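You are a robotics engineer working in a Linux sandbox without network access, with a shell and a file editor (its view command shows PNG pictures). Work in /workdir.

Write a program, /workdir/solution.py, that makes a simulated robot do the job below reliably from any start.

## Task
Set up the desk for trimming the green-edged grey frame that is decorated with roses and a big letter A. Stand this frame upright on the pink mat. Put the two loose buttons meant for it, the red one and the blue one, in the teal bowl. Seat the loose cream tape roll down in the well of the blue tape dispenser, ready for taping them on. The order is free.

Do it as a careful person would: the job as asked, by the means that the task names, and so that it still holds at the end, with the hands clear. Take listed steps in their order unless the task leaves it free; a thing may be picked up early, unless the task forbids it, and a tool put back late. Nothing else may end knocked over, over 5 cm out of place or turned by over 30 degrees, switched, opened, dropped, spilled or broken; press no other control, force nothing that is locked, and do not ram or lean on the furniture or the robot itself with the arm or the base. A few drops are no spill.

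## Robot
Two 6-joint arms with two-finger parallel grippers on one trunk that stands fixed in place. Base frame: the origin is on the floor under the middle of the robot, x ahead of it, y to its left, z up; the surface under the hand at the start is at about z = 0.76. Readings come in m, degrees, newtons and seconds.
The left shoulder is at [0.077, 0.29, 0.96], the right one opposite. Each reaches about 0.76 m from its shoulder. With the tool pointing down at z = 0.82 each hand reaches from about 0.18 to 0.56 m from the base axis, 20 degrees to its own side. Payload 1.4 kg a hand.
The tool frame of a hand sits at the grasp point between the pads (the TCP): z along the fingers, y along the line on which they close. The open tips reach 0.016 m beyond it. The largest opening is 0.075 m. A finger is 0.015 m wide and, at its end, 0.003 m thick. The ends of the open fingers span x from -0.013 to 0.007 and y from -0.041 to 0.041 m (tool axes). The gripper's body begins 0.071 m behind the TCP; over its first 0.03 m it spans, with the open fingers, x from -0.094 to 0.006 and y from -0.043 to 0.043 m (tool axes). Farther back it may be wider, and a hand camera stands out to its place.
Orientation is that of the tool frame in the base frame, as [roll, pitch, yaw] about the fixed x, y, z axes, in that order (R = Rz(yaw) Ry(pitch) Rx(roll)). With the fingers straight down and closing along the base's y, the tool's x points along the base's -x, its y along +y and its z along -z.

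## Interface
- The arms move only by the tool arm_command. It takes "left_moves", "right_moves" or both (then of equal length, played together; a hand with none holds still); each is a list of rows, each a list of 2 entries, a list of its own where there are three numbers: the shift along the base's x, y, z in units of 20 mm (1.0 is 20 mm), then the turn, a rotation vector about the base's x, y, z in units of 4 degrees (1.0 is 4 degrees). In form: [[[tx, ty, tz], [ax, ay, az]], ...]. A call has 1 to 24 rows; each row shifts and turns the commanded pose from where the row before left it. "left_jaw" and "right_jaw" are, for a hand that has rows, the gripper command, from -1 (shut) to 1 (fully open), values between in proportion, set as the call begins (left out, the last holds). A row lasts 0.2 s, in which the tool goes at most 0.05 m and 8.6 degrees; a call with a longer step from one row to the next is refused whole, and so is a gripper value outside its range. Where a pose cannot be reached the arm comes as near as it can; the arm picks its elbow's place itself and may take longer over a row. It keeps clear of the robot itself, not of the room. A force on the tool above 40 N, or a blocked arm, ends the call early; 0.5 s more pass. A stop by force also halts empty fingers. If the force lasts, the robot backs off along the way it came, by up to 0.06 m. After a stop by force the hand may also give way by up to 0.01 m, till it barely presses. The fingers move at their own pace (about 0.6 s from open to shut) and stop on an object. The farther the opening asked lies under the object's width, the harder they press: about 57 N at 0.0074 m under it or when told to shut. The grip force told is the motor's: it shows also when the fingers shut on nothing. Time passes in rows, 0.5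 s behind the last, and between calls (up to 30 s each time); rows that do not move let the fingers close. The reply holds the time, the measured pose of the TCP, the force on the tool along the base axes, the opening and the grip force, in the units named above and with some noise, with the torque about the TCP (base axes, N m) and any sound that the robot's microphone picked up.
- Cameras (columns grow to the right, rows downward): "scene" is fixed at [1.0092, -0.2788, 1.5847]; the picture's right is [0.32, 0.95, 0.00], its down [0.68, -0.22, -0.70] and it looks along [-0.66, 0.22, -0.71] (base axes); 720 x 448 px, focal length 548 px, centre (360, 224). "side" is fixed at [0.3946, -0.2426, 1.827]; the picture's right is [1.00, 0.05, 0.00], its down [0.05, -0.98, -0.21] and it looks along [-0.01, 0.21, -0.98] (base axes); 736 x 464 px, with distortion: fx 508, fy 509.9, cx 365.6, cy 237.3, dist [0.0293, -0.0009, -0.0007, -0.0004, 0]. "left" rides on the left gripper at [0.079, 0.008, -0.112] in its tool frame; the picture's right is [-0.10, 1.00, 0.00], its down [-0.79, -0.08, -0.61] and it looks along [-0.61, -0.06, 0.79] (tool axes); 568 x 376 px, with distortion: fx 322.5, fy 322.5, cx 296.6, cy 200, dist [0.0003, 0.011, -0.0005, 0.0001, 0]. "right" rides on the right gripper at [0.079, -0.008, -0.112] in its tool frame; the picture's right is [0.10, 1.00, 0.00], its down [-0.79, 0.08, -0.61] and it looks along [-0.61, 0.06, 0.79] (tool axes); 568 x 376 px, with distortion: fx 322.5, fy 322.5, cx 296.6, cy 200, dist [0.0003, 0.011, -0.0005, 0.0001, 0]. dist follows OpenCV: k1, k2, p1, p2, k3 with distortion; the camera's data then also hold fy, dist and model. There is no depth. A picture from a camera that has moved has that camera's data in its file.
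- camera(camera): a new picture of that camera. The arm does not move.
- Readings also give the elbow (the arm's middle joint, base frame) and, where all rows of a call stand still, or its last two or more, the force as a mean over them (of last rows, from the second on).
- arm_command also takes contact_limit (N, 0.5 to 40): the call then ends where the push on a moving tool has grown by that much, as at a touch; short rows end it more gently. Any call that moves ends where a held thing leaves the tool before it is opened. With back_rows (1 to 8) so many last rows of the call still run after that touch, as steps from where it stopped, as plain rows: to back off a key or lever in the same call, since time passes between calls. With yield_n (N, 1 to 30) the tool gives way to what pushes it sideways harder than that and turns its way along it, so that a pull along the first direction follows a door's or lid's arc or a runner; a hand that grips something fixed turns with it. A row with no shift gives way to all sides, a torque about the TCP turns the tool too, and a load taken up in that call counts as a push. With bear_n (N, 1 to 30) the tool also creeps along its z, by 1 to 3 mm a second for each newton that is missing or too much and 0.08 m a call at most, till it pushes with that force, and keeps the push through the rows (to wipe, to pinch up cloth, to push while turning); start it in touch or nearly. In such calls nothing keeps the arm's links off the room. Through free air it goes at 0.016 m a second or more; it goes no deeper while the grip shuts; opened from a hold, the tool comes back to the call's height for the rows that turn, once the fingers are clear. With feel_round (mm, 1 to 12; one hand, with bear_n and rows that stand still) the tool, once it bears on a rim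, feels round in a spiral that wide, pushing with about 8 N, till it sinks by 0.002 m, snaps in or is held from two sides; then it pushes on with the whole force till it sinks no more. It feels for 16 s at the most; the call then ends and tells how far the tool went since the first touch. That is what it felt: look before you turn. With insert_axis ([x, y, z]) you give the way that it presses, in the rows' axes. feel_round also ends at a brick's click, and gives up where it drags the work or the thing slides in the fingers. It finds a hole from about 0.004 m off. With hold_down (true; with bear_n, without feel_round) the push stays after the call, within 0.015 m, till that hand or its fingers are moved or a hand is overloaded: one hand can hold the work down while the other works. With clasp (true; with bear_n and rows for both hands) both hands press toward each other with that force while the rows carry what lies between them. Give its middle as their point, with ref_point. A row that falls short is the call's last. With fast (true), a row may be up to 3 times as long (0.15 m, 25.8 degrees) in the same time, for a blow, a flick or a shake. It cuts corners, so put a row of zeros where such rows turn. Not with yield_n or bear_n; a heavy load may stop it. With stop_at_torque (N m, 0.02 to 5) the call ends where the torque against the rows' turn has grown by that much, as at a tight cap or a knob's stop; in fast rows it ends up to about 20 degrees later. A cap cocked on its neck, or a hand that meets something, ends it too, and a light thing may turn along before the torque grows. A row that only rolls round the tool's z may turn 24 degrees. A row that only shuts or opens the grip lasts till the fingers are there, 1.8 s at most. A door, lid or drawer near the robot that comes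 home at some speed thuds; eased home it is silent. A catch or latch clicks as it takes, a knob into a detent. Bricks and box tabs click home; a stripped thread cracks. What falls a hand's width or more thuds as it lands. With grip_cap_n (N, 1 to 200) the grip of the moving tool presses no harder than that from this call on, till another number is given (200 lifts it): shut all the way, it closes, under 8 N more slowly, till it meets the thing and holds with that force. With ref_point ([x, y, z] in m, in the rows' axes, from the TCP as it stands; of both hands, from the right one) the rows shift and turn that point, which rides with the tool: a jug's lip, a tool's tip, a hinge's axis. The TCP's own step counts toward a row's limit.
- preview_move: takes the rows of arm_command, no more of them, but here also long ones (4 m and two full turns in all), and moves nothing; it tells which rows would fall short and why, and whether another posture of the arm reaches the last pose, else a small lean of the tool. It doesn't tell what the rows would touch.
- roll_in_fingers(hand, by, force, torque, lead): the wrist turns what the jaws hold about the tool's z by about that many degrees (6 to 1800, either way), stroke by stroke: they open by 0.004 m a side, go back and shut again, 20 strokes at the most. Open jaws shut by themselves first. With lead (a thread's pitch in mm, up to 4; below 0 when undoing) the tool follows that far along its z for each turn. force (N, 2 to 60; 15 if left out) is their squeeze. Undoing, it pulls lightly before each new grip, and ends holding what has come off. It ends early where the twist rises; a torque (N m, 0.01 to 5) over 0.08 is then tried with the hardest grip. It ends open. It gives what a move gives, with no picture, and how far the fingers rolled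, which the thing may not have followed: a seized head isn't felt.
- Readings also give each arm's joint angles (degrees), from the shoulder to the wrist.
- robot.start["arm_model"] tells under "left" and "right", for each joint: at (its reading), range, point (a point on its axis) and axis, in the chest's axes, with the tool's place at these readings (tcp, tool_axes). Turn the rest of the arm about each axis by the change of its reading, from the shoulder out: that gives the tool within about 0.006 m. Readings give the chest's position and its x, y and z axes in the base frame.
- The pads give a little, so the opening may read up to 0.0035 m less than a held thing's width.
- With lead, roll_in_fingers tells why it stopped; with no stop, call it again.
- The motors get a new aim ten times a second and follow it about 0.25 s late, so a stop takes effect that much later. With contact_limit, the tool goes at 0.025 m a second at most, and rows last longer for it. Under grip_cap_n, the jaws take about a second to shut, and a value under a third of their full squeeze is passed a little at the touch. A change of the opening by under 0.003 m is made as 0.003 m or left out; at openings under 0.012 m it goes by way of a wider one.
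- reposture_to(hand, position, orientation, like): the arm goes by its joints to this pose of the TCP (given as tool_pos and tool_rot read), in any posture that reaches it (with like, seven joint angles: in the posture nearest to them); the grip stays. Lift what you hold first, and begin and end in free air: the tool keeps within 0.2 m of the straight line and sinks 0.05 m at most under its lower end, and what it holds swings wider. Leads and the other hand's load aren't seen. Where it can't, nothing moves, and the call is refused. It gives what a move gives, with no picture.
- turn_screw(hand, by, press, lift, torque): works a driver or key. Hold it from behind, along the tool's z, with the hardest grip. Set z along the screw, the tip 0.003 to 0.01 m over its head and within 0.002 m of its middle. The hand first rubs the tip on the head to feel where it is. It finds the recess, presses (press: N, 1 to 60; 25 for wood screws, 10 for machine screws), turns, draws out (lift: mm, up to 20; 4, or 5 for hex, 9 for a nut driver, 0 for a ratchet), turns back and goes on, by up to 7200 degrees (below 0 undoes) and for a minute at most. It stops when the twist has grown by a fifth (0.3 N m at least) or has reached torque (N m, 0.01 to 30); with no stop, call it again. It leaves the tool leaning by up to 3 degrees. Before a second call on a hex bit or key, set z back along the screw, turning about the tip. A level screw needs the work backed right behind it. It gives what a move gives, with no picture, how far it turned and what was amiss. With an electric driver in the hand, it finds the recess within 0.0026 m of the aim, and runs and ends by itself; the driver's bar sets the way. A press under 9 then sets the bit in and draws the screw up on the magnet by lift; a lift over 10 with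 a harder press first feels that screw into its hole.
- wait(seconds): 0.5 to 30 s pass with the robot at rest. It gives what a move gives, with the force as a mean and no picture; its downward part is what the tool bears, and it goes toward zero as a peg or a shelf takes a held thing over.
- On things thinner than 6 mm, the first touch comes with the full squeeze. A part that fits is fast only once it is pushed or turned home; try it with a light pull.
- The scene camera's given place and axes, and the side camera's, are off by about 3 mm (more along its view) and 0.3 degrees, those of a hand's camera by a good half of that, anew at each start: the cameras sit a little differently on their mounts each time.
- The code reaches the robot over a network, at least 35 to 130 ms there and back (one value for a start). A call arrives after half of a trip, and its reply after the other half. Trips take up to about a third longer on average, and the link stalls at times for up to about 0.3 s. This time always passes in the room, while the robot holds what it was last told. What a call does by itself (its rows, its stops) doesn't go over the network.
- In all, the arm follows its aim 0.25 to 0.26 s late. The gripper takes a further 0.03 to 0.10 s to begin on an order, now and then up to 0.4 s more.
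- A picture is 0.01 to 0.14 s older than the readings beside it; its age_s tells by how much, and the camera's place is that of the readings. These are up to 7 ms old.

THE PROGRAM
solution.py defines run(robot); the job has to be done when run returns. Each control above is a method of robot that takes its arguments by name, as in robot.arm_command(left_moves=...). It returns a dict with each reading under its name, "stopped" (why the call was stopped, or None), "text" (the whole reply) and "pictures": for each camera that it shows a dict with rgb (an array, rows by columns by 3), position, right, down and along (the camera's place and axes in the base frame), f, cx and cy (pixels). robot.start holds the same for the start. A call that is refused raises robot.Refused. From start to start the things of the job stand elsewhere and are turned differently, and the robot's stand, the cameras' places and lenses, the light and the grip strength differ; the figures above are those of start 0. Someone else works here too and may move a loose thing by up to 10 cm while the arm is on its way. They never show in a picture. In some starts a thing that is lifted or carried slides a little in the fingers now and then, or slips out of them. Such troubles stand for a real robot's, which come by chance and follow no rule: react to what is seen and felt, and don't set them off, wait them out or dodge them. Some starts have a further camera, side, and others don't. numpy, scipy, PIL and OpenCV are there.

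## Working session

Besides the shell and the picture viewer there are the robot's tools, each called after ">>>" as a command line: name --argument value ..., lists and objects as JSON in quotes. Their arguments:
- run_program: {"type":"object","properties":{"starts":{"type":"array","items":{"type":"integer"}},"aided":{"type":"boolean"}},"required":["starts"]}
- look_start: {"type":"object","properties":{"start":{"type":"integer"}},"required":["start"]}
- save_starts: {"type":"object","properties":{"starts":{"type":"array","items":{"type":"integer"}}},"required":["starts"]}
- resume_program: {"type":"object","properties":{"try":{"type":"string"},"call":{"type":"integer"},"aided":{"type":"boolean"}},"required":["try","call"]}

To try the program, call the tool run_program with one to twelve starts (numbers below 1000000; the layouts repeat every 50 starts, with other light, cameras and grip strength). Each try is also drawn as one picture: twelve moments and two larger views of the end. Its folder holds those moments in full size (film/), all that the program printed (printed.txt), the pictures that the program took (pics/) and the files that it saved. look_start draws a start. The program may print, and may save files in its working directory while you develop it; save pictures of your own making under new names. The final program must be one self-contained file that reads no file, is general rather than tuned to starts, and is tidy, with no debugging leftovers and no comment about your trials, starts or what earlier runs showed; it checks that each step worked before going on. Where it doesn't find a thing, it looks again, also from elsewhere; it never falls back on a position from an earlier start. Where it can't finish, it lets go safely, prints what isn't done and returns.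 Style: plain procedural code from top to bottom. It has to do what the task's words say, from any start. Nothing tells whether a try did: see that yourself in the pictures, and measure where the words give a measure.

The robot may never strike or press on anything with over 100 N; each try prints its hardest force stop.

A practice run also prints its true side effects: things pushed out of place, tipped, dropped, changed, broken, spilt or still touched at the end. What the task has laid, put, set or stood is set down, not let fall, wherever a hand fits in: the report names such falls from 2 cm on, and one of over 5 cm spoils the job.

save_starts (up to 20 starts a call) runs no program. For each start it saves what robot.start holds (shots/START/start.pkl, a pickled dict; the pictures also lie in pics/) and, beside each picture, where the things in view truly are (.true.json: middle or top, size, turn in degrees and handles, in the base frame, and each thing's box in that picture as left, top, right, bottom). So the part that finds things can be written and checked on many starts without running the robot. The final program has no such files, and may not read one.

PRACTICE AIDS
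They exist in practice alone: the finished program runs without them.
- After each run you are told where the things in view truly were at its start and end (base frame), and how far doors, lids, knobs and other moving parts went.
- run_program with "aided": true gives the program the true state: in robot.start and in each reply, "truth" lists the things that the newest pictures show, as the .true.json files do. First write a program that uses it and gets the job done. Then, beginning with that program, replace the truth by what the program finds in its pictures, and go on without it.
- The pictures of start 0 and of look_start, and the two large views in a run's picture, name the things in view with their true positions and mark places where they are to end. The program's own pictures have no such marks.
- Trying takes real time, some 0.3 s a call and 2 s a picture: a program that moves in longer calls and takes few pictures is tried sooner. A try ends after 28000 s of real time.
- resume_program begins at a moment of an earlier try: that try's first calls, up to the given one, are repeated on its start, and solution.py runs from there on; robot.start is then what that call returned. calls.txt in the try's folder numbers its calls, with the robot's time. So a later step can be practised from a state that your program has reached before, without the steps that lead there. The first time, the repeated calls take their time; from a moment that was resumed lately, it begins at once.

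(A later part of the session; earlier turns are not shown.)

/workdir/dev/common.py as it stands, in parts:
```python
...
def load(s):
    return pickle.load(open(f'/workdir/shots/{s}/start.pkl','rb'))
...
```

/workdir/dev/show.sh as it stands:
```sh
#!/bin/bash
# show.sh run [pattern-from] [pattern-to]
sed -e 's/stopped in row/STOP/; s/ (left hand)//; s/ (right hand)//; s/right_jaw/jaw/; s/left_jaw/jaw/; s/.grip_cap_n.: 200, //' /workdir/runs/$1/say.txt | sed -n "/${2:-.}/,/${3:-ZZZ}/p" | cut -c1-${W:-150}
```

```bash
cd /workdir/dev; W=220 ./show.sh 028_start161 | cut -c1-220 | head -120
```

```text
  #1 t=3.8 l n=15  [0.2284, 0.5027, 1.1352] F [0.4, 0.7, 2.8] gap 0.075 0.0  
  #2 t=7.4 r n=15  [0.2314, -0.5061, 1.1308] F [1.8, 0.7, -0.8] gap 0.075 0.0  
  #5 t=13.4 l n=18  [0.3763, 0.3012, 1.1163] F [0.5, 1.0, 1.6] gap 0.075 0.2  
  pic#6 l  q=0.71 a=1793 chi=6 [ 2.4  8.1 -2.8 -1.1  0.3 -0.2]
  #7 t=19.6 l n=24  [0.3095, 0.0846, 1.0697] F [0.8, -1.3, 1.7] gap 0.075 0.0  
  pic#8 l  q=0.73 a=2196 chi=3 [-3.3 -1.6  0.1 -0.1 -0.1  0.1]
  #9 t=24.9 l n=21  [0.304, 0.2647, 1.1108] F [0.1, -2.4, 2.3] gap 0.075 0.0  
  pic#10 l  q=0.78 a=2089 chi=11 [-1.   4.8 -5.  -0.7 -0.3 -0.5]
  #11 t=30.9 l n=24  [0.2424, 0.486, 1.1241] F [-0.6, -2.9, -4.8] gap 0.075 0.0  
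  #12 t=32.2 l n=4  [0.2316, 0.5028, 1.1282] F [-1.5, -2.7, -4.8] gap 0.075 0.0  
  #13 t=36.4 r n=18  [0.3739, -0.2995, 1.1188] F [0.9, -2.3, 2.4] gap 0.075 0.1  
  pic#14 r  q=0.50 a=1067 chi=4 [ 0.6 -6.   3.   0.7 -0.5 -0.1]
  #15 t=42.4 r n=24  [0.3093, -0.0848, 1.0698] F [-2.0, -2.8, -1.9] gap 0.075 0.1  
  pic#16 r  q=0.74 a=2070 chi=1 [-0.1 -0.6 -0.9 -0.3  0.1  0.2]
  #17 t=47.6 r n=21  [0.3033, -0.2644, 1.1098] F [0.0, 2.8, 2.0] gap 0.075 0.1  
  pic#18 r  q=0.56 a=1529 chi=3 [ 0.6  3.   0.7 -0.3  0.1  0.4]
  #19 t=53.5 r n=24  [0.242, -0.4866, 1.1244] F [-3.0, 3.8, -7.4] gap 0.075 0.1  
  #20 t=54.9 r n=4  [0.2307, -0.5038, 1.1287] F [-0.2, 2.7, -3.1] gap 0.075 0.0  
find frame [303.8  83.6 829. ] yaw 43 err [-4.2 -2.4  0. ] 0.1 [1.6]
find dispenser [569.2  -9.  788. ] yaw 45 [1.56]
find bowl [ 669.  -242.1  783. ] yaw 0 err [-6.  -2.1  0. ] [2.06]
find roll [487.2 127.2 785.5] yaw 47 err [-3.8 -1.8  0.5] 1.0 [1.59 0.16]
find red button [456.2 -15.9 762. ] yaw 0 err [-3.8 -2.9  0. ] [1.67 0.01]
find blue button [523.3 -94.6 762. ] yaw 0 err [-4.7 -2.6  0. ] [1.6  0.02]
PLAN frame left final 6.3 place [0.628 0.22  0.762] skew [0. 0. 0.] q [ 51. -26. 158.   8.  76. -95.] [ 23.  47.  71.  25. 108. -57.]
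  #23 t=71.2 l n=1 {'jaw': 0.5466666666666669} [0.2323, 0.5033, 1.1291] F [-0.1, -2.2, -2.5] gap 0.058 0.0  
  #24 t=77.0 l n=24  [0.2997, 0.2598, 1.0465] F [1.0, 2.3, 0.8] gap 0.058 0.1  
  #25 t=80.0 l n=12  [0.2521, 0.1335, 0.9559] F [0.5, 1.4, 0.8] gap 0.058 0.1  
  #28 t=81.8 l n=5  [0.2343, 0.1141, 0.9365] F [-0.7, 0.9, 1.7] gap 0.058 0.0  
refit frame [360.  161.6 829. ] yaw 39 err [-4.  -4.4  1. ] 0.1 [0.45 1.66 2.  ] True
  #33 t=84.3 l n=4  [0.2316, 0.1122, 0.9325] F [-0.6, 2.9, -0.6] gap 0.058 0.1  
  #36 t=85.5 l n=1  [0.2317, 0.1123, 0.9323] F [-1.1, 0.2, 0.8] gap 0.058 0.0  
  pic#37 l UNPLACED q=0.09 a=84 chi=-1 [0. 0. 0. 0. 0. 0.]
refit frame [360.  161.6 829. ] yaw 39 err [-4.  -4.4  1. ] -0.1 [1.65 1.65 2.  ] False
setback
  #38 t=88.2 l n=9  [0.2201, 0.1448, 0.9737] F [-1.1, -1.5, -1.7] gap 0.058 0.0  
PLAN frame left final 5.5 place [0.676 0.116 0.762] skew [0. 0. 0.] q [ 29. -31. 164.   1. 103.  64.] [ 20.  39.  87.   7. 105.  65.]
  #39 t=89.4 l n=1 {'jaw': 0.5466666666666669} [0.2202, 0.1448, 0.9738] F [-1.1, -2.7, -2.9] gap 0.058 0.1  
  #40 t=95.6 l n=24  [0.2786, 0.1724, 1.0498] F [-3.6, 0.3, -4.7] gap 0.058 0.1  
  #41 t=98.4 l n=11  [0.2638, 0.1692, 0.9468] F [-0.2, 1.4, 0.8] gap 0.058 0.2  
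  #44 t=100.2 l n=5  [0.2589, 0.1736, 0.9267] F [0.1, 1.3, 2.3] gap 0.058 0.2  
  #47 t=101.9 l n=4  [0.2564, 0.176, 0.9189] F [0.1, 0.9, 1.7] gap 0.058 0.0  
  #50 t=103.1 l n=1  [0.2563, 0.176, 0.9188] F [-0.1, -0.7, 0.4] gap 0.058 0.2  
  pic#51 l  q=0.50 a=458 chi=1 [ 1.5 -1.7  0.5  0.2  0.1 -0.1]
refit frame [360.5 163.2 829. ] yaw 41 err [-3.5 -2.8  1. ] 2.3 [1.64 1.64 2.67] False
  #52 t=105.2 l n=6  [0.274, 0.1715, 0.8988] F [-1.4, -0.6, 1.2] gap 0.058 0.0  
  #53 t=107.2 l n=7  [0.293, 0.1696, 0.8823] F [-1.1, -0.8, 1.9] gap 0.058 0.2  
  #56 t=108.1 l n=1  [0.293, 0.1697, 0.8823] F [-1.2, -1.5, 1.8] gap 0.058 0.0  
  pic#57 l  q=0.49 a=354 chi=2 [-2.1  0.2  1.4  0.   0.1 -0. ]
refit frame [360.4 163.2 829. ] yaw 41 err [-3.6 -2.8  1. ] 2.3 [1.6  1.6  2.36] False
  #58 t=109.9 l n=4  [0.295, 0.1708, 0.8826] F [1.0, -0.8, 0.7] gap 0.058 0.0  
  #59 t=111.3 l n=2 {'jaw': -1.0} [0.2962, 0.17, 0.884] F [-1.5, 1.2, 1.8] gap 0.0117 59.8  
took frame left
  #60 t=113.4 l n=8  [0.2891, 0.1746, 0.9147] F [-0.4, -0.9, -4.1] gap 0.0117 59.8  
  #61 t=119.6 l n=17  [0.6106, 0.1132, 0.9237] F [-9.8, 5.2, -1.0] gap 0.0034 60.1  
setback
  #62 t=120.9 l n=2 {'jaw': 0.5466666666666669} [0.6117, 0.1092, 0.9262] F [-4.7, 2.1, -1.0] gap 0.0578 0.0  
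  #63 t=123.5 l n=10  [0.5708, 0.1069, 0.9613] F [6.8, -1.4, 0.1] gap 0.0578 0.1  
  #64 t=127.9 l n=19  [0.2319, 0.5029, 1.1303] F [0.4, -2.2, -2.0] gap 0.0578 0.1  
  #65 t=132.1 l n=18  [0.3732, 0.2997, 1.1203] F [-0.7, 0.3, 1.6] gap 0.0578 0.1  
  pic#66 l  q=0.82 a=2293 chi=2 [-1.   2.7 -0.8 -0.1 -0.1  0. ]
  #67 t=137.9 l n=24  [0.3087, 0.0846, 1.0697] F [-2.3, 3.4, -2.9] gap 0.0578 0.1  
  pic#68 l  q=0.68 a=2026 chi=2 [-1.4 -1.7  0.3  0.2 -0.1  0.1]
  #69 t=143.2 l n=21  [0.3033, 0.264, 1.1092] F [0.0, -2.2, 2.1] gap 0.0578 0.1  
  pic#70 l  q=0.72 a=1951 chi=6 [-1.4  2.5 -2.8 -0.3 -0.2 -0.4]
  #71 t=149.0 l n=24  [0.2406, 0.485, 1.1239] F [-2.4, -3.4, -6.0] gap 0.0578 0.0  
  #72 t=150.4 l n=4  [0.2303, 0.5023, 1.1273] F [-1.3, -2.2, -3.0] gap 0.0578 0.2  
  #73 t=154.5 r n=18  [0.3734, -0.2994, 1.1169] F [2.5, -2.6, 1.0] gap 0.075 0.0  
  pic#74 r  q=0.82 a=2233 chi=1 [ 1.4 -0.6  0.9  0.2  0.  -0.3]
  #75 t=160.4 r n=24  [0.3096, -0.0849, 1.0689] F [-2.5, -3.8, -4.6] gap 0.075 0.0  
  pic#76 r  q=0.74 a=2183 chi=1 [-1.  -0.8 -0.6 -0.  -0.1 -0. ]
  #77 t=165.7 r n=21  [0.304, -0.2647, 1.1088] F [1.1, -1.0, 0.4] gap 0.075 0.1  
  pic#78 r  q=0.70 a=2050 chi=1 [ 0.4  1.2  0.7 -0.2  0.1  0.1]
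  #79 t=171.6 r n=24  [0.2422, -0.4872, 1.1238] F [-2.2, 2.7, -5.7] gap 0.075 0.1  
  #80 t=172.9 r n=4  [0.2319, -0.5035, 1.1277] F [-1.6, 2.3, -5.3] gap 0.075 0.1  
find frame [697.1 100.  829. ] yaw 80 err [12.1 15.   0. ] 88.1 [0.88]
find dispenser [569.9  -9.7 788. ] yaw 44 [1.58 1.78]
find bowl [ 669.2 -242.4  783. ] yaw 0 err [-5.8 -2.4  0. ] [2.05 2.25]
find roll [529.   18.3 785.5] yaw -7 err [-4.  -1.7  0.5] 2.3 [1.26 0.13 0.33]
find red button [456.1 -16.4 762. ] yaw 0 err [-3.9 -3.4  0. ] [ 1.59 -0.02  2.04]
find blue button [523.1 -94.5 762. ] yaw 0 err [-4.9 -2.5  0. ] [ 1.57 -0.01  2.02]
  #83 t=188.3 l n=21  [0.3653, 0.396, 1.1863] F [-0.4, 2.2, 1.4] gap 0.0578 0.1  
  pic#84 l  q=0.68 a=2216 chi=1 [-0.4  2.  -0.9 -0.3 -0.1 -0. ]
  #85 t=194.2 l n=24  [0.2546, 0.0564, 1.0781] F [-3.0, 3.4, -4.6] gap 0.0578 0.1  
  #86 t=196.1 l n=7  [0.2013, 0.0199, 1.071] F [-0.8, 3.3, -3.1] gap 0.0578 0.0  
  pic#87 l  q=0.38 a=968 chi=4 [ 0.1 -1.4  2.6  0.5  0.3  0.2]
  #88 t=200.3 l n=16  [0.3135, 0.2833, 1.1189] F [0.3, 1.1, -0.5] gap 0.0578 0.0  
  pic#89 l  q=0.74 a=2020 chi=4 [-2.1  1.4 -2.1 -0.2 -0.3 -0.2]
  #90 t=206.2 l n=24  [0.2429, 0.4893, 1.1238] F [-0.8, -2.3, -5.2] gap 0.0578 0.2  
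  #91 t=207.6 l n=4  [0.2327, 0.5042, 1.1287] F [0.2, -1.4, -4.0] gap 0.0578 0.0  
  #92 t=210.9 r n=14  [0.3556, -0.2291, 1.0554] F [-0.8, -1.0, 2.5] gap 0.075 0.1  
  pic#93 r  q=0.57 a=1381 chi=2 [-1.3  1.   0.4 -0.  -0.2 -0.3]
  #94 t=215.7 r n=19  [0.3036, -0.0757, 1.0606] F [-1.9, -3.5, -2.8] gap 0.075 0.0  
  pic#95 r  q=0.73 a=1901 chi=1 [-1.  -0.5 -1.5 -0.  -0.1  0. ]
  #96 t=220.7 r n=20  [0.2599, -0.1949, 1.1008] F [0.7, 1.9, 2.0] gap 0.075 0.0  
  pic#97 r  q=0.50 a=1324 chi=2 [ 2.5 -0.3  0.7 -0.3  0.1  0.1]
  #98 t=226.5 r n=24  [0.254, -0.4671, 1.1221] F [-0.9, 2.4, -5.9] gap 0.075 0.1  
  #99 t=228.1 r n=5  [0.2313, -0.503, 1.1292] F [-1.3, 2.0, -2.9] gap 0.075 0.1  
find frame [689.6  96.8 829. ] yaw 72 err [ 4.6 11.8  0. ] 79.7 [0.86]
find dispenser [569.7  -9.5 788. ] yaw 44 [1.55 1.75]
find bowl [ 669.1 -242.4  783. ] yaw 0 err [-5.9 -2.4  0. ] [2.03 2.23]
find roll [528.4  18.6 785.5] yaw -7 err [-4.6 -1.4  0.5] 1.9 [1.37 0.13 1.64]
find red button [456.1 -15.9 762. ] yaw 0 err [-3.9 -2.9  0. ] [1.47 0.09 1.92]
find blue button [523.1 -94.3 762. ] yaw 0 err [-4.9 -2.3  0. ] [1.59 0.09 2.04]
PLAN red button right final 6.5 place [ 0.669 -0.242  0.776] skew [0. 0. 0.] q [ 38.  49.  81.  31. 105.  36.] [ 7. 61. 62. 18. 95.  6.]
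  #102 t=240.4 r n=1 {'jaw': 0.06666666666666665} [0.2311, -0.5034, 1.1296] F [-0.6, 1.7, -0.6] gap 0.04 0.1  
  #103 t=245.9 r n=24  [0.4385, -0.0176, 0.8334] F [3.8, 2.7, 0.4] gap 0.04 0.0  
  #104 t=246.9 r n=2  [0.4329, -0.0102, 0.8288] F [1.9, 0.8, 0.4] gap 0.04 0.0  
refit roll [529.1  19.3 785.5] yaw -6 err [-3.9 -0.7  0.5] 2.7 [0.96 0.96 1.92] False
  #107 t=248.2 r n=1  [0.4329, -0.0104, 0.8285] F [-1.6, -0.3, 1.1] gap 0.04 0.0  
  pic#108 r  q=0.76 a=694 chi=3 [-0.6 -1.6  0.5 -0.2  0.5  0. ]
refit red button [456. -16. 762.] yaw 0 err [-4. -3.  0.] [1.96 1.96 1.  ] False
  #109 t=250.3 r n=6  [0.445, -0.0096, 0.8136] F [-3.7, -2.4, 1.1] gap 0.04 0.1  
  #110 t=252.3 r n=7  [0.4553, -0.0095, 0.7867] F [-3.8, -2.5, 0.5] gap 0.04 0.0  
  #111 t=253.1 r n=1  [0.4553, -0.0096, 0.7867] F [-3.2, -2.8, 0.5] gap 0.04 0.0  
  pic#112 r  q=0.72 a=424 chi=6 [-2.   0.7 -1.5  0.  -0.2  0.3]
refit red button [455.6 -16.5 762. ] yaw 0 err [-4.4 -3.5  0. ] [1.84 1.84 1.  ] False
  #113 t=254.7 r n=4  [0.4603, -0.01, 0.7871] F [0.4, 0.3, 1.3] gap 0.04 0.1  
  #114 t=256.1 r n=4  [0.457, -0.0116, 0.7861] F [-1.1, -1.6, 1.5] gap 0.04 0.0  
  #115 t=257.7 r n=5  [0.4576, -0.0118, 0.7787] F [0.5, 0.1, 3.8] gap 0.0399 0.0  
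```

View /workdir/runs/028_start161/film.png

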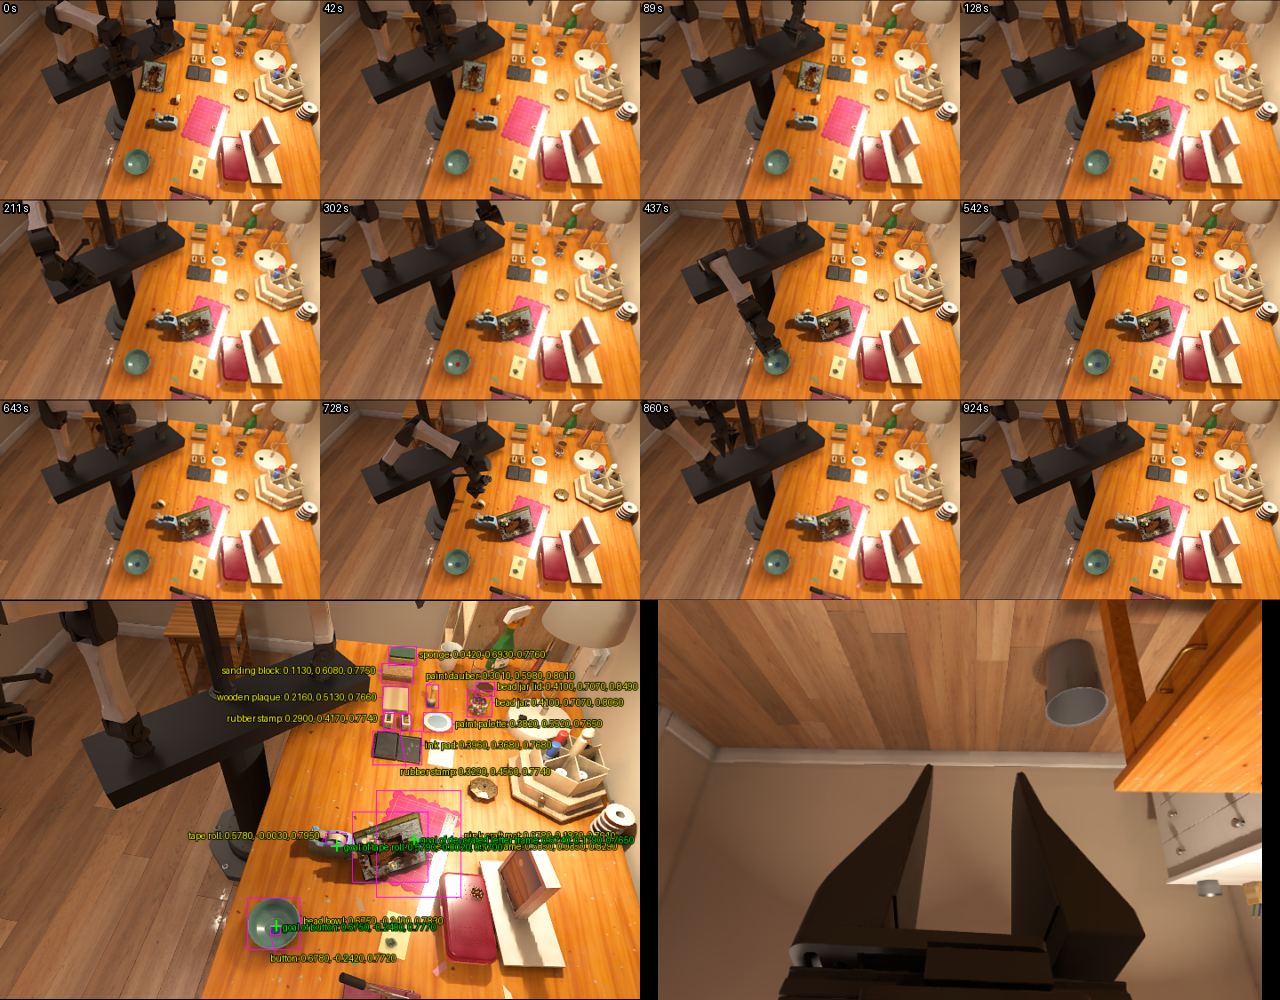

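```bash
cd /workdir/dev; cat > t76.py <<'E'
from lib import *
d=sys.argv[1]; a,b=int(sys.argv[2]),int(sys.argv[3])
start,log=pickle.load(open(f'/workdir/runs/{d}/log.pkl','rb'))
for i,(n,kw,r) in enumerate(log,1):
    if a<=i<=b:
        print(i,n,kw.get('camera',''),round(r['time'],1),r.get('stopped'))
        for x in r.get('truth',[]):
            if any(k in x['name'] for k in sys.argv[4:]): print('    ',x['name'],{k:v for k,v in x.items() if k not in('name','box')})
E
python3 t76.py 028_start161 54 66 'letter frame' 'tape roll' | cut -c1-260; grep -n "^61\|^62\|^60" ../runs/028_start161/calls.txt | cut -c1-400; ls ../runs/028_start161/film; cat src/p5.py
```

```text
60:60 113.4 s arm_command
61:61 119.6 s arm_command
62:62 120.9 s arm_command
00_0s.png
01_42s.png
02_89s.png
03_128s.png
04_211s.png
05_302s.png
06_437s.png
07_542s.png
08_643s.png
09_728s.png
10_860s.png
11_924s.png
# ---------------------------------------------------------------- keeping clear

STAND = np.vstack([block(span(0.04, 0.16, 0.02), span(-0.44, 0.44, 0.02), [0.82, 0.855]),
                   block([0.02, 0.06, 0.1], [-0.34, -0.3, -0.26, 0.26, 0.3, 0.34], span(0.87, 1.0, 0.02)),
                   block([-0.02], [-0.02, 0.02], span(0.87, 1.5, 0.02))])
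FINGER_BALLS = 26


def arm_balls(hand, q, opening):
    """Centres and radii of balls that cover the gripper and the forearm."""
    finger = [(0.003, 0.001, 0.011, 0.005), (-0.004, 0.001, 0.011, 0.005), (0.001, 0.003, 0, 0.007),
              (-0.01, 0.003, 0, 0.007), (0, 0.006, -0.017, 0.01), (-0.02, 0.006, -0.017, 0.01)]
    finger += [(x, 0.01, -0.038, 0.013) for x in (-0.002, -0.022, -0.042)]
    finger += [(x, 0.014, -0.063, 0.017) for x in (-0.004, -0.03, -0.055, -0.08)]
    balls = [(x, side * (opening / 2 + y), z, r) for x, y, z, r in finger for side in (-1, 1)]
    balls += [(x, y, -0.08, 0.026) for x in (-0.077, -0.044, -0.011) for y in (-0.028, 0, 0.028)]
    balls += [(-0.044, 0, z, 0.046) for z in (-0.12, -0.16, -0.2)]
    balls += [(0.087, 0.008 * SIDE[hand], -0.124, 0.022), (0.055, 0, -0.14, 0.018), (0.02, 0, -0.155, 0.018)]
    balls = np.array(balls)
    _, elbow, wrist = chain(hand, q + arms[hand]["error"][:6])
    forearm = elbow[..., None, :] + np.linspace(0, 1, 5)[:, None] * (wrist - elbow)[..., None, :]
    return np.concatenate([carry(true_pose(hand, q), balls[:, :3]), forearm], -2), np.r_[balls[:, 3], [0.055] * 5]


def obstacles(hand, *ignored, other_at=PARK):
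    centres, radii = arm_balls(OTHER[hand], other_at, 0.075)
    shell = centres[:, None] + radii[:, None, None] * np.vstack([np.eye(3), -np.eye(3)])
    parts = [STAND, state["clutter"], state["unsure"], shell.reshape(-1, 3)] + [body(name) for name in things if name not in ignored]
    return cKDTree(np.vstack(parts))


def clearance(hand, q, opening, tree, load=None, touching=False):
    """The least distance from the arm, and from the points that it carries, to the desk and the obstacles."""
    centres, radii = arm_balls(hand, q, opening)
    if load is not None:
        centres, radii = np.concatenate([centres, carry(true_pose(hand, q), load)], -2), np.r_[radii, np.zeros(len(load))]
    height = centres[..., 2] - DESK + 0.03 * touching * (np.arange(len(radii)) < FINGER_BALLS)
    return (np.minimum(tree.query(centres, distance_upper_bound=0.1)[0], height) - radii).min(-1).clip(max=0.045)


def elbow_room(hand, q):
    """From 0 to 1: how wide a berth the low parts of the arm give the clutter, whose thin parts may be unseen."""
    centres, radii = arm_balls(hand, q, 0.04)
    above = np.maximum(centres[..., 2] - radii - DESK - 0.18, 0)
    return ramp((room(state["aside"], centres) - radii + 3 * above).min(-1), -0.03, 0.1)


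def load_of(hand):
    """The name of what the hand has taken, and its pose in the tool's axes."""
    return state["held"].get(hand, (None, None))


def near_frame(hand, q):
    """Whether the arm is so low and so near the standing frame that someone could move this into its way."""
    if "frame" not in things or load_of(hand)[0] == "frame":
        return np.zeros(q.shape[:-1], bool)
    centres, radii = arm_balls(hand, q, gap(hand))
    away = np.linalg.norm(centres[..., :2] - things["frame"][:2, 3], axis=-1) - radii
    return ((away < 0.19) & (centres[..., 2] - radii < DESK + 0.155)).any(-1)


def step_lengths(hand, ways):
    places = true_pose(hand, ways)[..., :3, 3]
    steps = np.linalg.norm(np.diff(places, axis=-2, prepend=places[..., :1, :]), axis=-1)
    return steps + 0.002 * np.abs(np.diff(ways, axis=-2, prepend=ways[..., :1, :])).max(-1)


def find_way(hand, goal):
    """Joint readings along a short way to the goal that keeps clear, and low with a load. None if there is none."""
    name, grip = load_of(hand)
    tree, start = obstacles(hand, name, other_at=joints(OTHER[hand])), joints(hand)
    load = None if name is None else carry(grip, MODELS[name]["body"][::1 + len(MODELS[name]["body"]) // 150])
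    ends = clearance(hand, np.array([start, goal]), gap(hand), tree, load)

    def through(bends, count):
        corners = np.broadcast_arrays(start, *np.moveaxis(bends.clip(LOW + 2, HIGH - 2), -2, 0), goal)
        return np.concatenate([np.linspace(a, b, count, axis=-2) for a, b in zip(corners, corners[1:])], -2)

    def best_bends(bends, least):
        """Of these pairs of bends, that of the best way, or None if none keeps clear; and how crowded that way gets."""
        ways = through(bends, 13)
        steps, free = step_lengths(hand, ways), clearance(hand, ways, gap(hand), tree, load)
        gone, heights = steps.cumsum(1), true_pose(hand, ways)[..., 2, 3]
        wanted = np.minimum(ends[0] + 0.1 * gone, ends[1] + 0.1 * (gone[:, -1:] - gone)) - 0.004
        safe = (free >= np.minimum(wanted, least)).all(1)
        crowding = 1 - elbow_room(hand, ways)
        risk = 8 * (heights - heights[0, [0, -1]].max()).clip(0) if name else 3 * near_frame(hand, ways)
        cost = (steps * (1 + 6 * ramp(free, 0.03, 0) ** 2 + 2 * crowding + risk)).sum(1)
        best = np.argmin(np.where(safe, cost, np.inf))
        return bends[best] if safe[best] else None, crowding[best].max() - crowding[best, [0, -1]].max()

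    def stir(count):
        return rng.normal(size=(count, 2, 6)) * [6, 6, 8, 9, 7, 7]

    for count, wildness in [(1, 0.0), (70, 1.0), (150, 2.0), (300, 3.0)]:
        least = 0.03 - 0.006 * wildness
        direct = start + np.sort(rng.uniform(0, 1, (count, 2, 1)), 1) * (goal - start)
        detour = wildness * rng.uniform(0.15, 1, (count, 1, 1)) * (stir(count) + [0, -12, 0, 6, 0, 0])
        bends, crowded = best_bends(direct + detour, least)
        if bends is not None and (wildness or crowded < 0.2):
            break
    else:
        return None
    for size in (0.6, 0.4, 0.25) if name or near_frame(hand, through(bends, 13)).any() else ():
        bends = best_bends(bends + size * np.linspace(0, 1, 60)[:, None, None] * stir(60), least)[0]
    return through(bends, 30)


def frame_moved():
    before = {"frame": things["frame"]}
    refit("frame", fixed_views(), close=False)
    return moved_since(before)


def travel(hand, goal, speed=0.16, turns_left=2):
    """Go to the joint readings goal. False if there is no way, or on a stop.

    Near the frame the arm goes in short legs, and looks before each whether the frame is still where it was.
    """
    name = load_of(hand)[0]
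    way = find_way(hand, goal) if margin(goal) > -1 else None
    if way is None:
        return False
    legs = np.ceil(np.cumsum(step_lengths(hand, way) * near_frame(hand, way)) / 0.045)
    for leg in np.unique(legs[1:]):
        if name and not holding(hand):
            return False
        if leg and frame_moved():
            still_free = clearance(hand, goal, gap(hand), obstacles(hand, name, other_at=joints(OTHER[hand]))) > 0.01
            return still_free and turns_left > 0 and travel(hand, goal, speed, turns_left - 1)
        if not follow(hand, way[legs == leg], speed):
            return False
    if name is None and np.abs(arms[hand]["aim"] - arms[hand]["drag"] - joints(hand)).max() > 1.5:
        arms[hand]["aim"] = joints(hand) + arms[hand]["drag"]
    return True


# ---------------------------------------------------------------- choosing grasps and places

DOWN = turn(Y, 180.0)
OPENING = {"frame": 0.058, "roll": 0.048, "red button": 0.04, "blue button": 0.04}
WIDTH = {"frame": (0.006, 0.032), "roll": (0.0145, 0.022), "red button": (0.014, 0.025), "blue button": (0.014, 0.025)}
HOME = {"frame": None, "roll": "dispenser", "red button": "bowl", "blue button": "bowl"}
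TIPS = block([-0.004, 0.007], [0.0], [0.016])
BACK = shift(-0.055 * Z)
RELEASE = 0.047


def lift(name):
    return shift((0.042 if name == "frame" else 0.05) * Z)


def tips_at(height, yaw, tilt):
    """Tool poses, tilted about the closing line, with the low part of the finger ends at a height over the origin."""
    T = turn(Z, yaw) @ DOWN @ turn(Y, tilt) @ shift(0.004 * np.tanh(tilt / 36)[:, None] * X - TIPS.mean(0))
    return shift((height - carry(T, TIPS)[..., 2].min(-1))[:, None] * Z) @ T


def grasps(name):
    """Tool poses, in the thing's axes, at which it can be held, and what each costs."""
    if name == "frame":
        table = np.array([(x, lean, flip) for lean in range(-90, 91, 15) for x in (-0.045, 0.053) for flip in (-90, 90)
                          if abs(lean) <= 15 or lean * x < 0], float)
        x, lean, flip = table.T
        T = BOARD @ shift(np.stack([x, 0.154 + 0 * x, 0.006 + 0 * x], 1)) @ turn(Z, lean) @ turn(X, 90.0) @ turn(Z, flip + 90)
        return T, 0.15 * (x > 0) + 0.3 * (lean / 90) ** 2
    if name == "roll":
        yaw, tilt = block([-90.0, 90.0], span(-60, 50, 10)).T
        return tips_at(ROLL_RADIUS + 0.01, yaw, tilt), 0.4 * (tilt / 45) ** 2 + 0.3 * (tilt / 45) ** 4
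    tilt = span(-36, 36, 12)
    return tips_at(0.0, 0.0, tilt), 1.5 * (tilt / 45) ** 2


def berth(name, T):
    """How far, up to 0.06 m, the thing at the poses T would keep from the clutter and the other things."""
    tree = cKDTree(np.vstack([state["clutter"]] + [body(other) for other in things if other != name]))
    points = MODELS[name]["body"]
    points = points[(points[:, 2] < 0.03) | (np.arange(len(points)) % 7 == 0)]
    return tree.query(carry(T, points), distance_upper_bound=0.06)[0].min(-1).clip(max=0.06)


def goals(name):
    """Poses at which the thing is to be let go, and what each costs."""
    if name == "frame":
        middle = PLAN[state["mat"] > 0].mean(0)
        spots_on_mat = PLAN[::2, ::2][state["mat"][::2, ::2] > 0.045]
        T = shift(spots_on_mat[:, None] + 0.002 * Z) @ turn(Z, span(0, 350, 10))
        T = T[room(state["mat"], carry(T, FEET)).min(-1) > 0.007]
        edge, free = room(state["mat"], carry(T, FEET)).min(-1), berth(name, T)
        costs = 2 * (ramp(edge, 0.022, 0.005) ** 2 + ramp(free, 0.028, 0.01) ** 2 + np.linalg.norm(T[:, :3, 3] - middle, axis=1))
        return T[free > 0.012], costs[free > 0.012]
    if name == "roll":
        return things["dispenser"] @ shift((RELEASE - ROLL_RADIUS) * Z) @ turn(Z, np.array([-90.0, 90.0])), np.zeros(2)
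    yaws, heights = span(0, 345, 15), [0.016, 0.025]
    yaw, heading, tilt, height = np.vstack([block(yaws, [0], [0], heights), block(yaws, yaws[::2], [16, 32, 46], heights)]).T
    T = things["bowl"] @ shift(height[:, None] * Z) @ turn(Z, heading) @ turn(X, tilt) @ turn(Z, yaw - heading)
    return T, 0.4 * (tilt / 32) ** 2 + 100 * (height - heights[0])


def stations(name, T):
    """The tool at the thing, lifted with it, and drawn back from it."""
    return np.stack([T, lift(name) @ T, T @ BACK], -3)


def ease(hand, name, T):
    """How well the joints reach the stations of the tool poses T: at most 1, and very low where they don't."""
    spare = margin(joints_for(hand, stations(name, T))).min(-1)
    return np.where(spare > 1.5, ramp(spare, 0, 16) - 0.5 * (1 + T[..., 2, 2]), -99)


def space(hand, name, T, opening, tree):
    """How well the arm keeps clear at the stations of the reachable tool poses T."""
    q = joints_for(hand, stations(name, T))
    free = clearance(hand, q, opening, tree, touching=True).min(-1)
    return np.where(free > 0.002, 1.5 * ramp(free, 0, 0.02) + 1.5 * elbow_room(hand, q[:, 0]), -99)


def blindness(hand, T, tree):
    """From 0 to 1: how much is in the way of the hand's camera as the tool comes up to the poses T."""
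    eyes, targets = (T @ BACK @ arms[hand]["mount"])[:, None, :3, 3], T[:, None, :3, 3]
    sight = eyes + span(0, 0.75, 0.075)[:, None] * (targets - eyes)
    return ramp(tree.query(sight, distance_upper_bound=0.03)[0].min(-1), 0.028, 0.014)


def best_places(hand, name, holds, places, costs):
    """For each hold (a tool pose in the thing's axes) the best of the places, and its score."""
    scores = np.array([ease(hand, name, places @ hold) - costs for hold in holds])
    order = np.argsort(-scores + rng.uniform(0, 0.15, scores.shape), axis=1)[:, :max(16, 300 // len(holds))]
    scores = np.take_along_axis(scores, order, 1)
    able = scores > -50
    tree = obstacles(hand, name, "dispenser" if name == "roll" else None)
    scores[able] += space(hand, name, (places[order] @ holds[:, None])[able], WIDTH[name][1] + 0.008, tree)
    return places[order[np.arange(len(holds)), scores.argmax(1)]], scores.max(1)


def sources(name):
    """Poses as from which the thing can be taken, and what each costs.

    Frame and roll turn a little to meet fingers that close askew. The roll and the buttons are the same all round.
    """
    if "button" in name:
        return things[name] @ turn(Z, span(0, 345, 15)), np.zeros(24)
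    if name == "frame":
        pivot, (yaw, lean, spin) = shift(0.048 * Y), block(span(-24, 24, 12), [0], [0]).T
    elif not resting_on(name):
        pivot, (yaw, lean, spin) = shift(0.04 * Z), block(span(-30, 30, 15), span(-24, 24, 12), span(-45, 45, 15)).T
    else:
        pivot, (yaw, lean, spin) = np.eye(4), np.zeros((3, 1))
    spun = shift(ROLL_RADIUS * Z) @ turn(X, spin) @ shift(-ROLL_RADIUS * Z)
    T = things[name] @ pivot @ turn(Z, yaw) @ turn(Y, lean) @ inverse(pivot) @ spun
    return T, np.abs(yaw) / 15 + np.abs(lean) / 10 + 0.4 * (spin / 45) ** 2


def plan_move(name, places, costs):
    """The best hand, grasp and place for moving a thing to one of the places, or None."""
    holds, hold_costs = grasps(name)
    starts, start_costs = sources(name)
    plans = []
    for hand in SIDE:
        T = starts[:, None] @ holds
        scores = ease(hand, name, T) - hold_costs - start_costs[:, None]
        scores += 0.3 * min(state["setbacks"].count(name), 3) * rng.uniform(-1, 1, scores.shape)
        able = scores > -50
        tree = obstacles(hand, name, resting_on(name))
        scores[able] += space(hand, name, T[able], OPENING[name], tree) - blindness(hand, T[able], tree)
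        picks = np.nonzero(scores.max(0) > -50)[0]
        if len(picks) and len(places):
            for k, place, score in zip(picks, *best_places(hand, name, holds[picks], places, costs)):
                start = scores[:, k].argmax()
                plans.append({"name": name, "hand": hand, "hold": holds[k], "place": place, "score": score + scores[start, k],
                              "skew": inverse(things[name]) @ starts[start]})
    return best_plan([plan for plan in plans if plan["score"] > -50])


def best_plan(plans):
    return max(plans, key=lambda plan: plan["score"], default=None)


def resting_on(name):
    return "dispenser" if name == "roll" and things[name][2, 3] > DESK + 0.006 else None


def free_places(name):
    """Poses on the bare desk at which the thing could be set down, and what each costs."""
    T = standing(*block(span(0.265, 0.615, 0.035), span(-0.32, 0.36, 0.04), span(0, 330, 30)).T)
    T = T[(room(state["desk"], T[:, :3, 3]) > 0.08) & (room(state["mat"], T[:, :3, 3]) == 0)]
    free = berth(name, T)
    costs = 2 * np.linalg.norm(T[:, :3, 3] - things[name][:3, 3], axis=1) - 0.7 * ramp(free, 0.03, 0.06)
    return T[free > 0.03], costs[free > 0.03]


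def stopovers(name):
    """Free places from which one of the hands could take the thing to its goal."""
    T, free_costs = free_places(name)
    holds, hold_costs = grasps(name)
    places, costs = goals(name)
    onward = np.full(len(T), -99.0)
    for hand in SIDE if len(places) and len(T) else ():
        for hold, score in zip(holds, best_places(hand, name, holds, places, costs)[1] - hold_costs):
            if score > -50:
                onward = np.maximum(onward, ease(hand, name, T @ hold) + score)
    return T[onward > -50], (free_costs - onward)[onward > -50]

Traceback (most recent call last):
  File "/workdir/dev/t76.py", line 6, in <module>
    print(i,n,kw.get('camera',''),round(r['time'],1),r.get('stopped'))
                                        ~^^^^^^^^
KeyError: 'time'
```

```bash
cd /workdir/dev; sed -i "s/round(r\['time'\],1)/r.get('time')/" t76.py; python3 t76.py 028_start161 54 66 'letter frame' 'tape roll' | cut -c1-260; python3 - <<'E'
from lib import *
start,log=pickle.load(open('/workdir/runs/028_start161/log.pkl','rb'))
for i in (58,59,60,61):
    n,kw,r=log[i]
    print(i+1,n,{k:(v if 'moves' not in k else len(v)) for k,v in kw.items()}); print(r.get('text','')[:900])
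E
cat hooks.py | head -80
```

```text
54 camera scene None None
     decorated letter frame {'centre': [0.364, 0.166, 0.828], 'size': [0.138, 0.124, 0.134], 'yaw': 39.0, 'tilt': 2, 'foot_top_z': [0.76, 0.897]}
     tape roll {'centre': [0.491, 0.129, 0.785], 'size': [0.033, 0.051, 0.051], 'yaw': 46.0, 'tilt': 0, 'foot_top_z': [0.76, 0.811]}
55 camera side None None
     decorated letter frame {'centre': [0.364, 0.166, 0.828], 'size': [0.138, 0.124, 0.134], 'yaw': 39.0, 'tilt': 2, 'foot_top_z': [0.76, 0.897]}
     tape roll {'centre': [0.491, 0.129, 0.785], 'size': [0.033, 0.051, 0.051], 'yaw': 46.0, 'tilt': 0, 'foot_top_z': [0.76, 0.811]}
56 arm_command  108.1 None
     decorated letter frame {'centre': [0.364, 0.166, 0.828], 'size': [0.138, 0.124, 0.134], 'yaw': 39.0, 'tilt': 2, 'foot_top_z': [0.76, 0.897]}
     tape roll {'centre': [0.491, 0.129, 0.785], 'size': [0.033, 0.051, 0.051], 'yaw': 46.0, 'tilt': 0, 'foot_top_z': [0.76, 0.811]}
57 camera left None None
     decorated letter frame {'centre': [0.364, 0.166, 0.828], 'size': [0.138, 0.124, 0.134], 'yaw': 39.0, 'tilt': 2, 'foot_top_z': [0.76, 0.897]}
     tape roll {'centre': [0.491, 0.129, 0.785], 'size': [0.033, 0.051, 0.051], 'yaw': 46.0, 'tilt': 0, 'foot_top_z': [0.76, 0.811]}
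58 arm_command  109.9 None
     decorated letter frame {'centre': [0.364, 0.166, 0.828], 'size': [0.138, 0.124, 0.134], 'yaw': 39.0, 'tilt': 2, 'foot_top_z': [0.76, 0.897]}
     tape roll {'centre': [0.491, 0.129, 0.785], 'size': [0.033, 0.051, 0.051], 'yaw': 46.0, 'tilt': 0, 'foot_top_z': [0.76, 0.811]}
59 arm_command  111.3 None
     decorated letter frame {'centre': [0.363, 0.167, 0.829], 'size': [0.138, 0.124, 0.134], 'yaw': 39.0, 'tilt': 1, 'foot_top_z': [0.761, 0.898]}
     tape roll {'centre': [0.491, 0.129, 0.785], 'size': [0.033, 0.051, 0.051], 'yaw': 46.0, 'tilt': 0, 'foot_top_z': [0.76, 0.811]}
60 arm_command  113.4 None
     decorated letter frame {'centre': [0.353, 0.172, 0.856], 'size': [0.138, 0.124, 0.134], 'yaw': 39.0, 'tilt': 4, 'foot_top_z': [0.783, 0.929]}
     tape roll {'centre': [0.491, 0.129, 0.785], 'size': [0.033, 0.051, 0.051], 'yaw': 46.0, 'tilt': 0, 'foot_top_z': [0.76, 0.811]}
61 arm_command  119.6 None
     decorated letter frame {'centre': [0.652, 0.051, 0.845], 'size': [0.138, 0.124, 0.134], 'yaw': 17.0, 'tilt': 35, 'foot_top_z': [0.743, 0.946]}
     tape roll {'centre': [0.533, 0.02, 0.785], 'size': [0.033, 0.051, 0.051], 'yaw': 171.0, 'tilt': 26, 'foot_top_z': [0.751, 0.819]}
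62 arm_command  120.9 None
     decorated letter frame {'centre': [0.685, 0.085, 0.829], 'size': [0.138, 0.124, 0.134], 'yaw': -8.0, 'tilt': 64, 'foot_top_z': [0.72, 0.937]}
     tape roll {'centre': [0.533, 0.02, 0.785], 'size': [0.033, 0.051, 0.051], 'yaw': 171.0, 'tilt': 26, 'foot_top_z': [0.751, 0.819]}
63 arm_command  123.5 None
     decorated letter frame {'centre': [0.685, 0.085, 0.829], 'size': [0.138, 0.124, 0.134], 'yaw': -8.0, 'tilt': 64, 'foot_top_z': [0.72, 0.937]}
     tape roll {'centre': [0.533, 0.02, 0.785], 'size': [0.033, 0.051, 0.051], 'yaw': 171.0, 'tilt': 26, 'foot_top_z': [0.751, 0.819]}
64 arm_command  127.9 None
     decorated letter frame {'centre': [0.685, 0.085, 0.829], 'size': [0.138, 0.124, 0.134], 'yaw': -8.0, 'tilt': 64, 'foot_top_z': [0.72, 0.937]}
     tape roll {'centre': [0.533, 0.02, 0.785], 'size': [0.033, 0.051, 0.051], 'yaw': 171.0, 'tilt': 26, 'foot_top_z': [0.751, 0.819]}
65 arm_command  132.1 None
     decorated letter frame {'centre': [0.685, 0.085, 0.829], 'size': [0.138, 0.124, 0.134], 'yaw': -8.0, 'tilt': 64, 'foot_top_z': [0.72, 0.937]}
     tape roll {'centre': [0.533, 0.02, 0.785], 'size': [0.033, 0.051, 0.051], 'yaw': 171.0, 'tilt': 26, 'foot_top_z': [0.751, 0.819]}
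66 camera left None None
     decorated letter frame {'centre': [0.685, 0.085, 0.829], 'size': [0.138, 0.124, 0.134], 'yaw': -8.0, 'tilt': 64, 'foot_top_z': [0.72, 0.937]}
     tape roll {'centre': [0.533, 0.02, 0.785], 'size': [0.033, 0.051, 0.051], 'yaw': 171.0, 'tilt': 26, 'foot_top_z': [0.751, 0.819]}
59 arm_command {'left_moves': 2, 'grip_cap_n': 200, 'left_jaw': -1.0}
time: 111.3
left_tool_pos: [0.2962, 0.17, 0.884]
left_tool_rot: [-137.9, 27.9, -125.9]
left_contact_force: [-1.5, 1.2, 1.8]
left_mean force: [-1.07, 0.6, 1.0]
left_torque: [0.06, 0.08, -0.03]
left_finger_gap: 0.0117
left_grasp_force: 59.8
left_joint angles: [30.7, -31.8, 0.0, 164.0, 0.9, 106.6, 66.7]
left_elbow: [-0.0419, 0.361, 1.1841]
right_tool_pos: [0.2307, -0.5044, 1.1302]
right_tool_rot: [179.7, 29.8, 129.8]
right_contact_force: [0.4, 0.7, -1.7]
right_mean force: [-0.28, 0.85, -1.56]
right_torque: [-0.07, 0.02, 0.02]
right_finger_gap: 0.075
right_grasp_force: 0.1
right_joint angles: [-50.3, -9.7, 0.0, 79.7, 80.3, 89.7, -0.1]
right_elbow: [0.0439, -0.281, 1.2197]
left joints allow a turn about the tool's z of: [200.0, -50.0]
chest position: [-0.0003, 0.0001, 0.9599]
chest axes: [[1.0, 0.0, 0.0], [0.0, 1.0, 0.0], [0.0, 0.0, 1.0]]
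60 arm_command {'left_moves': 8}
time: 113.4
left_tool_pos: [0.2891, 0.1746, 0.9147]
left_tool_rot: [-141.2, 27.6, -127.7]
left_contact_force: [-0.4, -0.9, -4.1]
left_torque: [0.0, 0.06, 0.02]
left_finger_gap: 0.0117
left_grasp_force: 59.8
left_joint angles: [30.4, -37.2, 0.0, 156.4, 16.8, 106.2, 66.2]
left_elbow: [-0.0599, 0.3709, 1.1701]
right_tool_pos: [0.2307, -0.5044, 1.1302]
right_tool_rot: [179.7, 29.8, 129.8]
right_contact_force: [-0.7, 0.6, -1.6]
right_torque: [-0.07, 0.02, -0.01]
right_finger_gap: 0.075
right_grasp_force: 0.1
right_joint angles: [-50.3, -9.7, 0.0, 79.7, 80.3, 89.7, -0.1]
right_elbow: [0.0439, -0.281, 1.2197]
left joints allow a turn about the tool's z of: [200.0, -50.0]
chest position: [-0.0003, 0.0001, 0.9599]
chest axes: [[1.0, 0.0, 0.0], [0.0, 1.0, 0.0], [0.0, 0.0, 1.0]]
61 arm_command {'left_moves': 17}
time: 119.6
left_tool_pos: [0.6106, 0.1132, 0.9237]
left_tool_rot: [-138.7, 28.7, -117.1]
left_contact_force: [-9.8, 5.2, -1.0]
left_torque: [-0.05, -0.21, 0.06]
left_finger_gap: 0.0034
left_grasp_force: 60.1
left_joint angles: [19.4, 35.5, 0.0, 84.4, 13.2, 105.5, 64.4]
left_elbow: [0.224, 0.2429, 1.175]
right_tool_pos: [0.2309, -0.5043, 1.1302]
right_tool_rot: [179.7, 29.8, 129.8]
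right_contact_force: [-1.0, -0.2, 0.0]
right_torque: [-0.07, 0.01, 0.04]
right_finger_gap: 0.075
right_grasp_force: 0.1
right_joint angles: [-50.3, -9.7, 0.0, 79.7, 80.3, 89.7, -0.1]
right_elbow: [0.0439, -0.281, 1.2197]
left joints allow a turn about the tool's z of: [180.0, -50.0]
chest position: [-0.0003, 0.0001, 0.9599]
chest axes: [[1.0, 0.0, 0.0], [0.0, 1.0, 0.0], [0.0, 0.0, 1.0]]
62 arm_command {'left_moves': 2, 'left_jaw': 0.5466666666666669}
time: 120.9
left_tool_pos: [0.6117, 0.1092, 0.9262]
left_tool_rot: [-138.1, 28.2, -117.6]
left_contact_force: [-4.7, 2.1, -1.0]
left_mean force: [-6.07, 2.71, -0.7]
left_torque: [0.04, 0.0, 0.01]
left_finger_gap: 0.0578
left_grasp_force: 0.0
left_joint angles: [19.5, 35.6, 0.0, 83.8, 13.3, 104.7, 64.4]
left_elbow: [0.2242, 0.2421, 1.1749]
right_tool_pos: [0.2309, -0.5043, 1.1302]
right_tool_rot: [179.7, 29.8, 129.8]
right_contact_force: [0.5, 1.0, -0.8]
right_mean force: [-0.62, 0.37, -0.49]
right_torque: [0.0, 0.02, 0.02]
right_finger_gap: 0.075
right_grasp_force: 0.2
right_joint angles: [-50.3, -9.7, 0.0, 79.7, 80.3, 89.7, -0.1]
right_elbow: [0.0439, -0.281, 1.2197]
left joints allow a turn about the tool's z of: [180.0, -50.0]
chest position: [-0.0003, 0.0001, 0.9599]
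chest axes: [[1.0, 0.0, 0.0], [0.0, 1.0, 0.0], [0.0, 0.0, 1.0]]
from lib import *
def install(g):
    np=g['np']; state=g['state']; things=g['things']
    def tru(name):
        T=state['robot'].truth
        if not T: return None
        k={'frame':'decorated letter frame','bowl':'bead bowl','roll':'tape roll','dispenser':'tape dispenser'}.get(name,'button')
        return [t for t in T if t['name']==k]
    def fmt(name,T):
        c={'roll':[0,0,0.0255],'dispenser':[-0.007,0,0.028],'frame':[0,0,0.069],'bowl':[0,0,0.023]}.get(name,[0,0,0.002]); P=T[:3,:3]@c+T[:3,3]; yaw=np.degrees(np.arctan2(T[1,0],T[0,0]))
        s=f'{(P*1e3).round(1)} yaw {yaw:.0f}'; t=tru(name)
        if t:
            t=min(t,key=lambda t:np.linalg.norm(P-t['centre'])); a=(yaw-t['yaw']-90*(name=='dispenser')+90)%180-90
            s+=f" err {((P-t['centre'])*1e3).round(1)}"+('' if 'b' in name else f' {a:.1f}')
        return s
    def note(tag,*a):
        if tag=='plan': p=a[0]; say('PLAN',p['name'],p['hand'],'final' if p['final'] else 'STOPOVER',f"{p['score']:.1f}",'place',p['place'][:3,3],'skew',np.degrees(g['untwist'](p['skew'])[3:]).round(),'q',g['joints_for'](p['hand'],things[p['name']]@p['skew']@p['hold']).round(),g['joints_for'](p['hand'],p['place']@p['hold']).round())
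        elif len(a)>2 and np.shape(a[1])==(4,4): say(tag,a[0],fmt(a[0],a[1]),np.round(a[2],2),*[(np.asarray(x)*1e3).round(1) if isinstance(x,np.ndarray) else x for x in a[3:]])
        elif tag in ('near','down','blocked','step') and isinstance(a[0],np.ndarray) and tru('roll') and tru('dispenser'):
            D=tru('dispenser')[0]; t=g['turn'](g['Z'],-D['yaw']-90.0)[:3,:3]@(np.array(tru('roll')[0]['centre'])-D['centre'])-[0.007,0,-0.028]
            say(('  ' if tag=='step' else '')+tag,*[(np.asarray(x)*1e3).round(1) for x in a],'true',(t*1e3).round(1),'strip',[t.get('foot_top_z') for t in state['robot'].truth if t['name']=='tape strip'])
        else: say(tag,*[(np.asarray(x)*1e3).round(1) if isinstance(x,(np.ndarray,float)) else x for x in a])
    g['note']=note
    look0=g['look']
    def look(c):
        p=look0(c)
        if c in g['SIDE']: say(f"  pic#{getattr(state['robot'],'i',0) if isinstance(state['robot'],Replay) else len(state['robot'].log)}",c[0],'' if p['placed'] else 'UNPLACED',f"q={p['quality']:.2f} a={p['area']*1e4:.0f} chi={p.get('chi',-1):.0f}",(p.get('miss',np.zeros(6))*[1e3,1e3,1e3,57,57,57]).round(1))
        return p
    g['look']=look
    travel0=g['travel']
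    def travel(*a,**k):
        ok=travel0(*a,**k)
        if not ok: say('TRAVEL FAILED',a)
        return ok
    g['travel']=travel
def inject(g,robot,names):
    """practice only: open the fingers once in mid-carry, then shut them again, as if the thing had slipped"""
    state=g['state']; left=set(names); r=np.random.default_rng(int(np.asarray(robot.start['pictures']['scene']['rgb']).sum()))
    send0,travel0=g['send'],g['travel']; armed=[None]
    slide0=g['slide']
    def slide(hand,*a,**k):
        name=state['held'].get(hand,(None,))[0]
        if f'lift {name}' in left: left.discard(f'lift {name}'); armed[0]=name
        return slide0(hand,*a,**k)
    g['slide']=slide
    def travel(hand,*a,**k):
        name=state['held'].get(hand,(None,))[0]
        if name in left: left.discard(name); armed[0]=name
        return travel0(hand,*a,**k)
    def send(hand,aims,**o):
        if armed[0] is None: return send0(hand,aims,**o)
        name,armed[0]=armed[0],None; k=int(r.uniform(0.05,0.45)*len(aims))+1; w=g['gap'](hand)+(0.03 if name=='frame' else 0.006)
        ok=send0(hand,aims[:k]); say('INJECT',name,'at',g['tool'](hand)[:3,3])
        return ok and send0(hand,aims[k:],**{hand+'_jaw':w/0.0375-1}) and send0(hand,aims[[-1,-1]],**{hand+'_jaw':-1.0})
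    g['travel'],g['send']=travel,send
PARTS=['p1','p2','p3','p4','p5','p6']
def dev_run(robot):
    g={}; load_parts(g,PARTS); install(g); robot=Rec(robot)
    if os.path.exists('/workdir/dev/inject.txt'): inject(g,robot,open('/workdir/dev/inject.txt').read().strip().split(','))
    open('source.py','w').write(source(PARTS)); t=time.process_time()
    try: g['run'](robot)
    finally: robot.dump(); say('cpu',time.process_time()-t)
```

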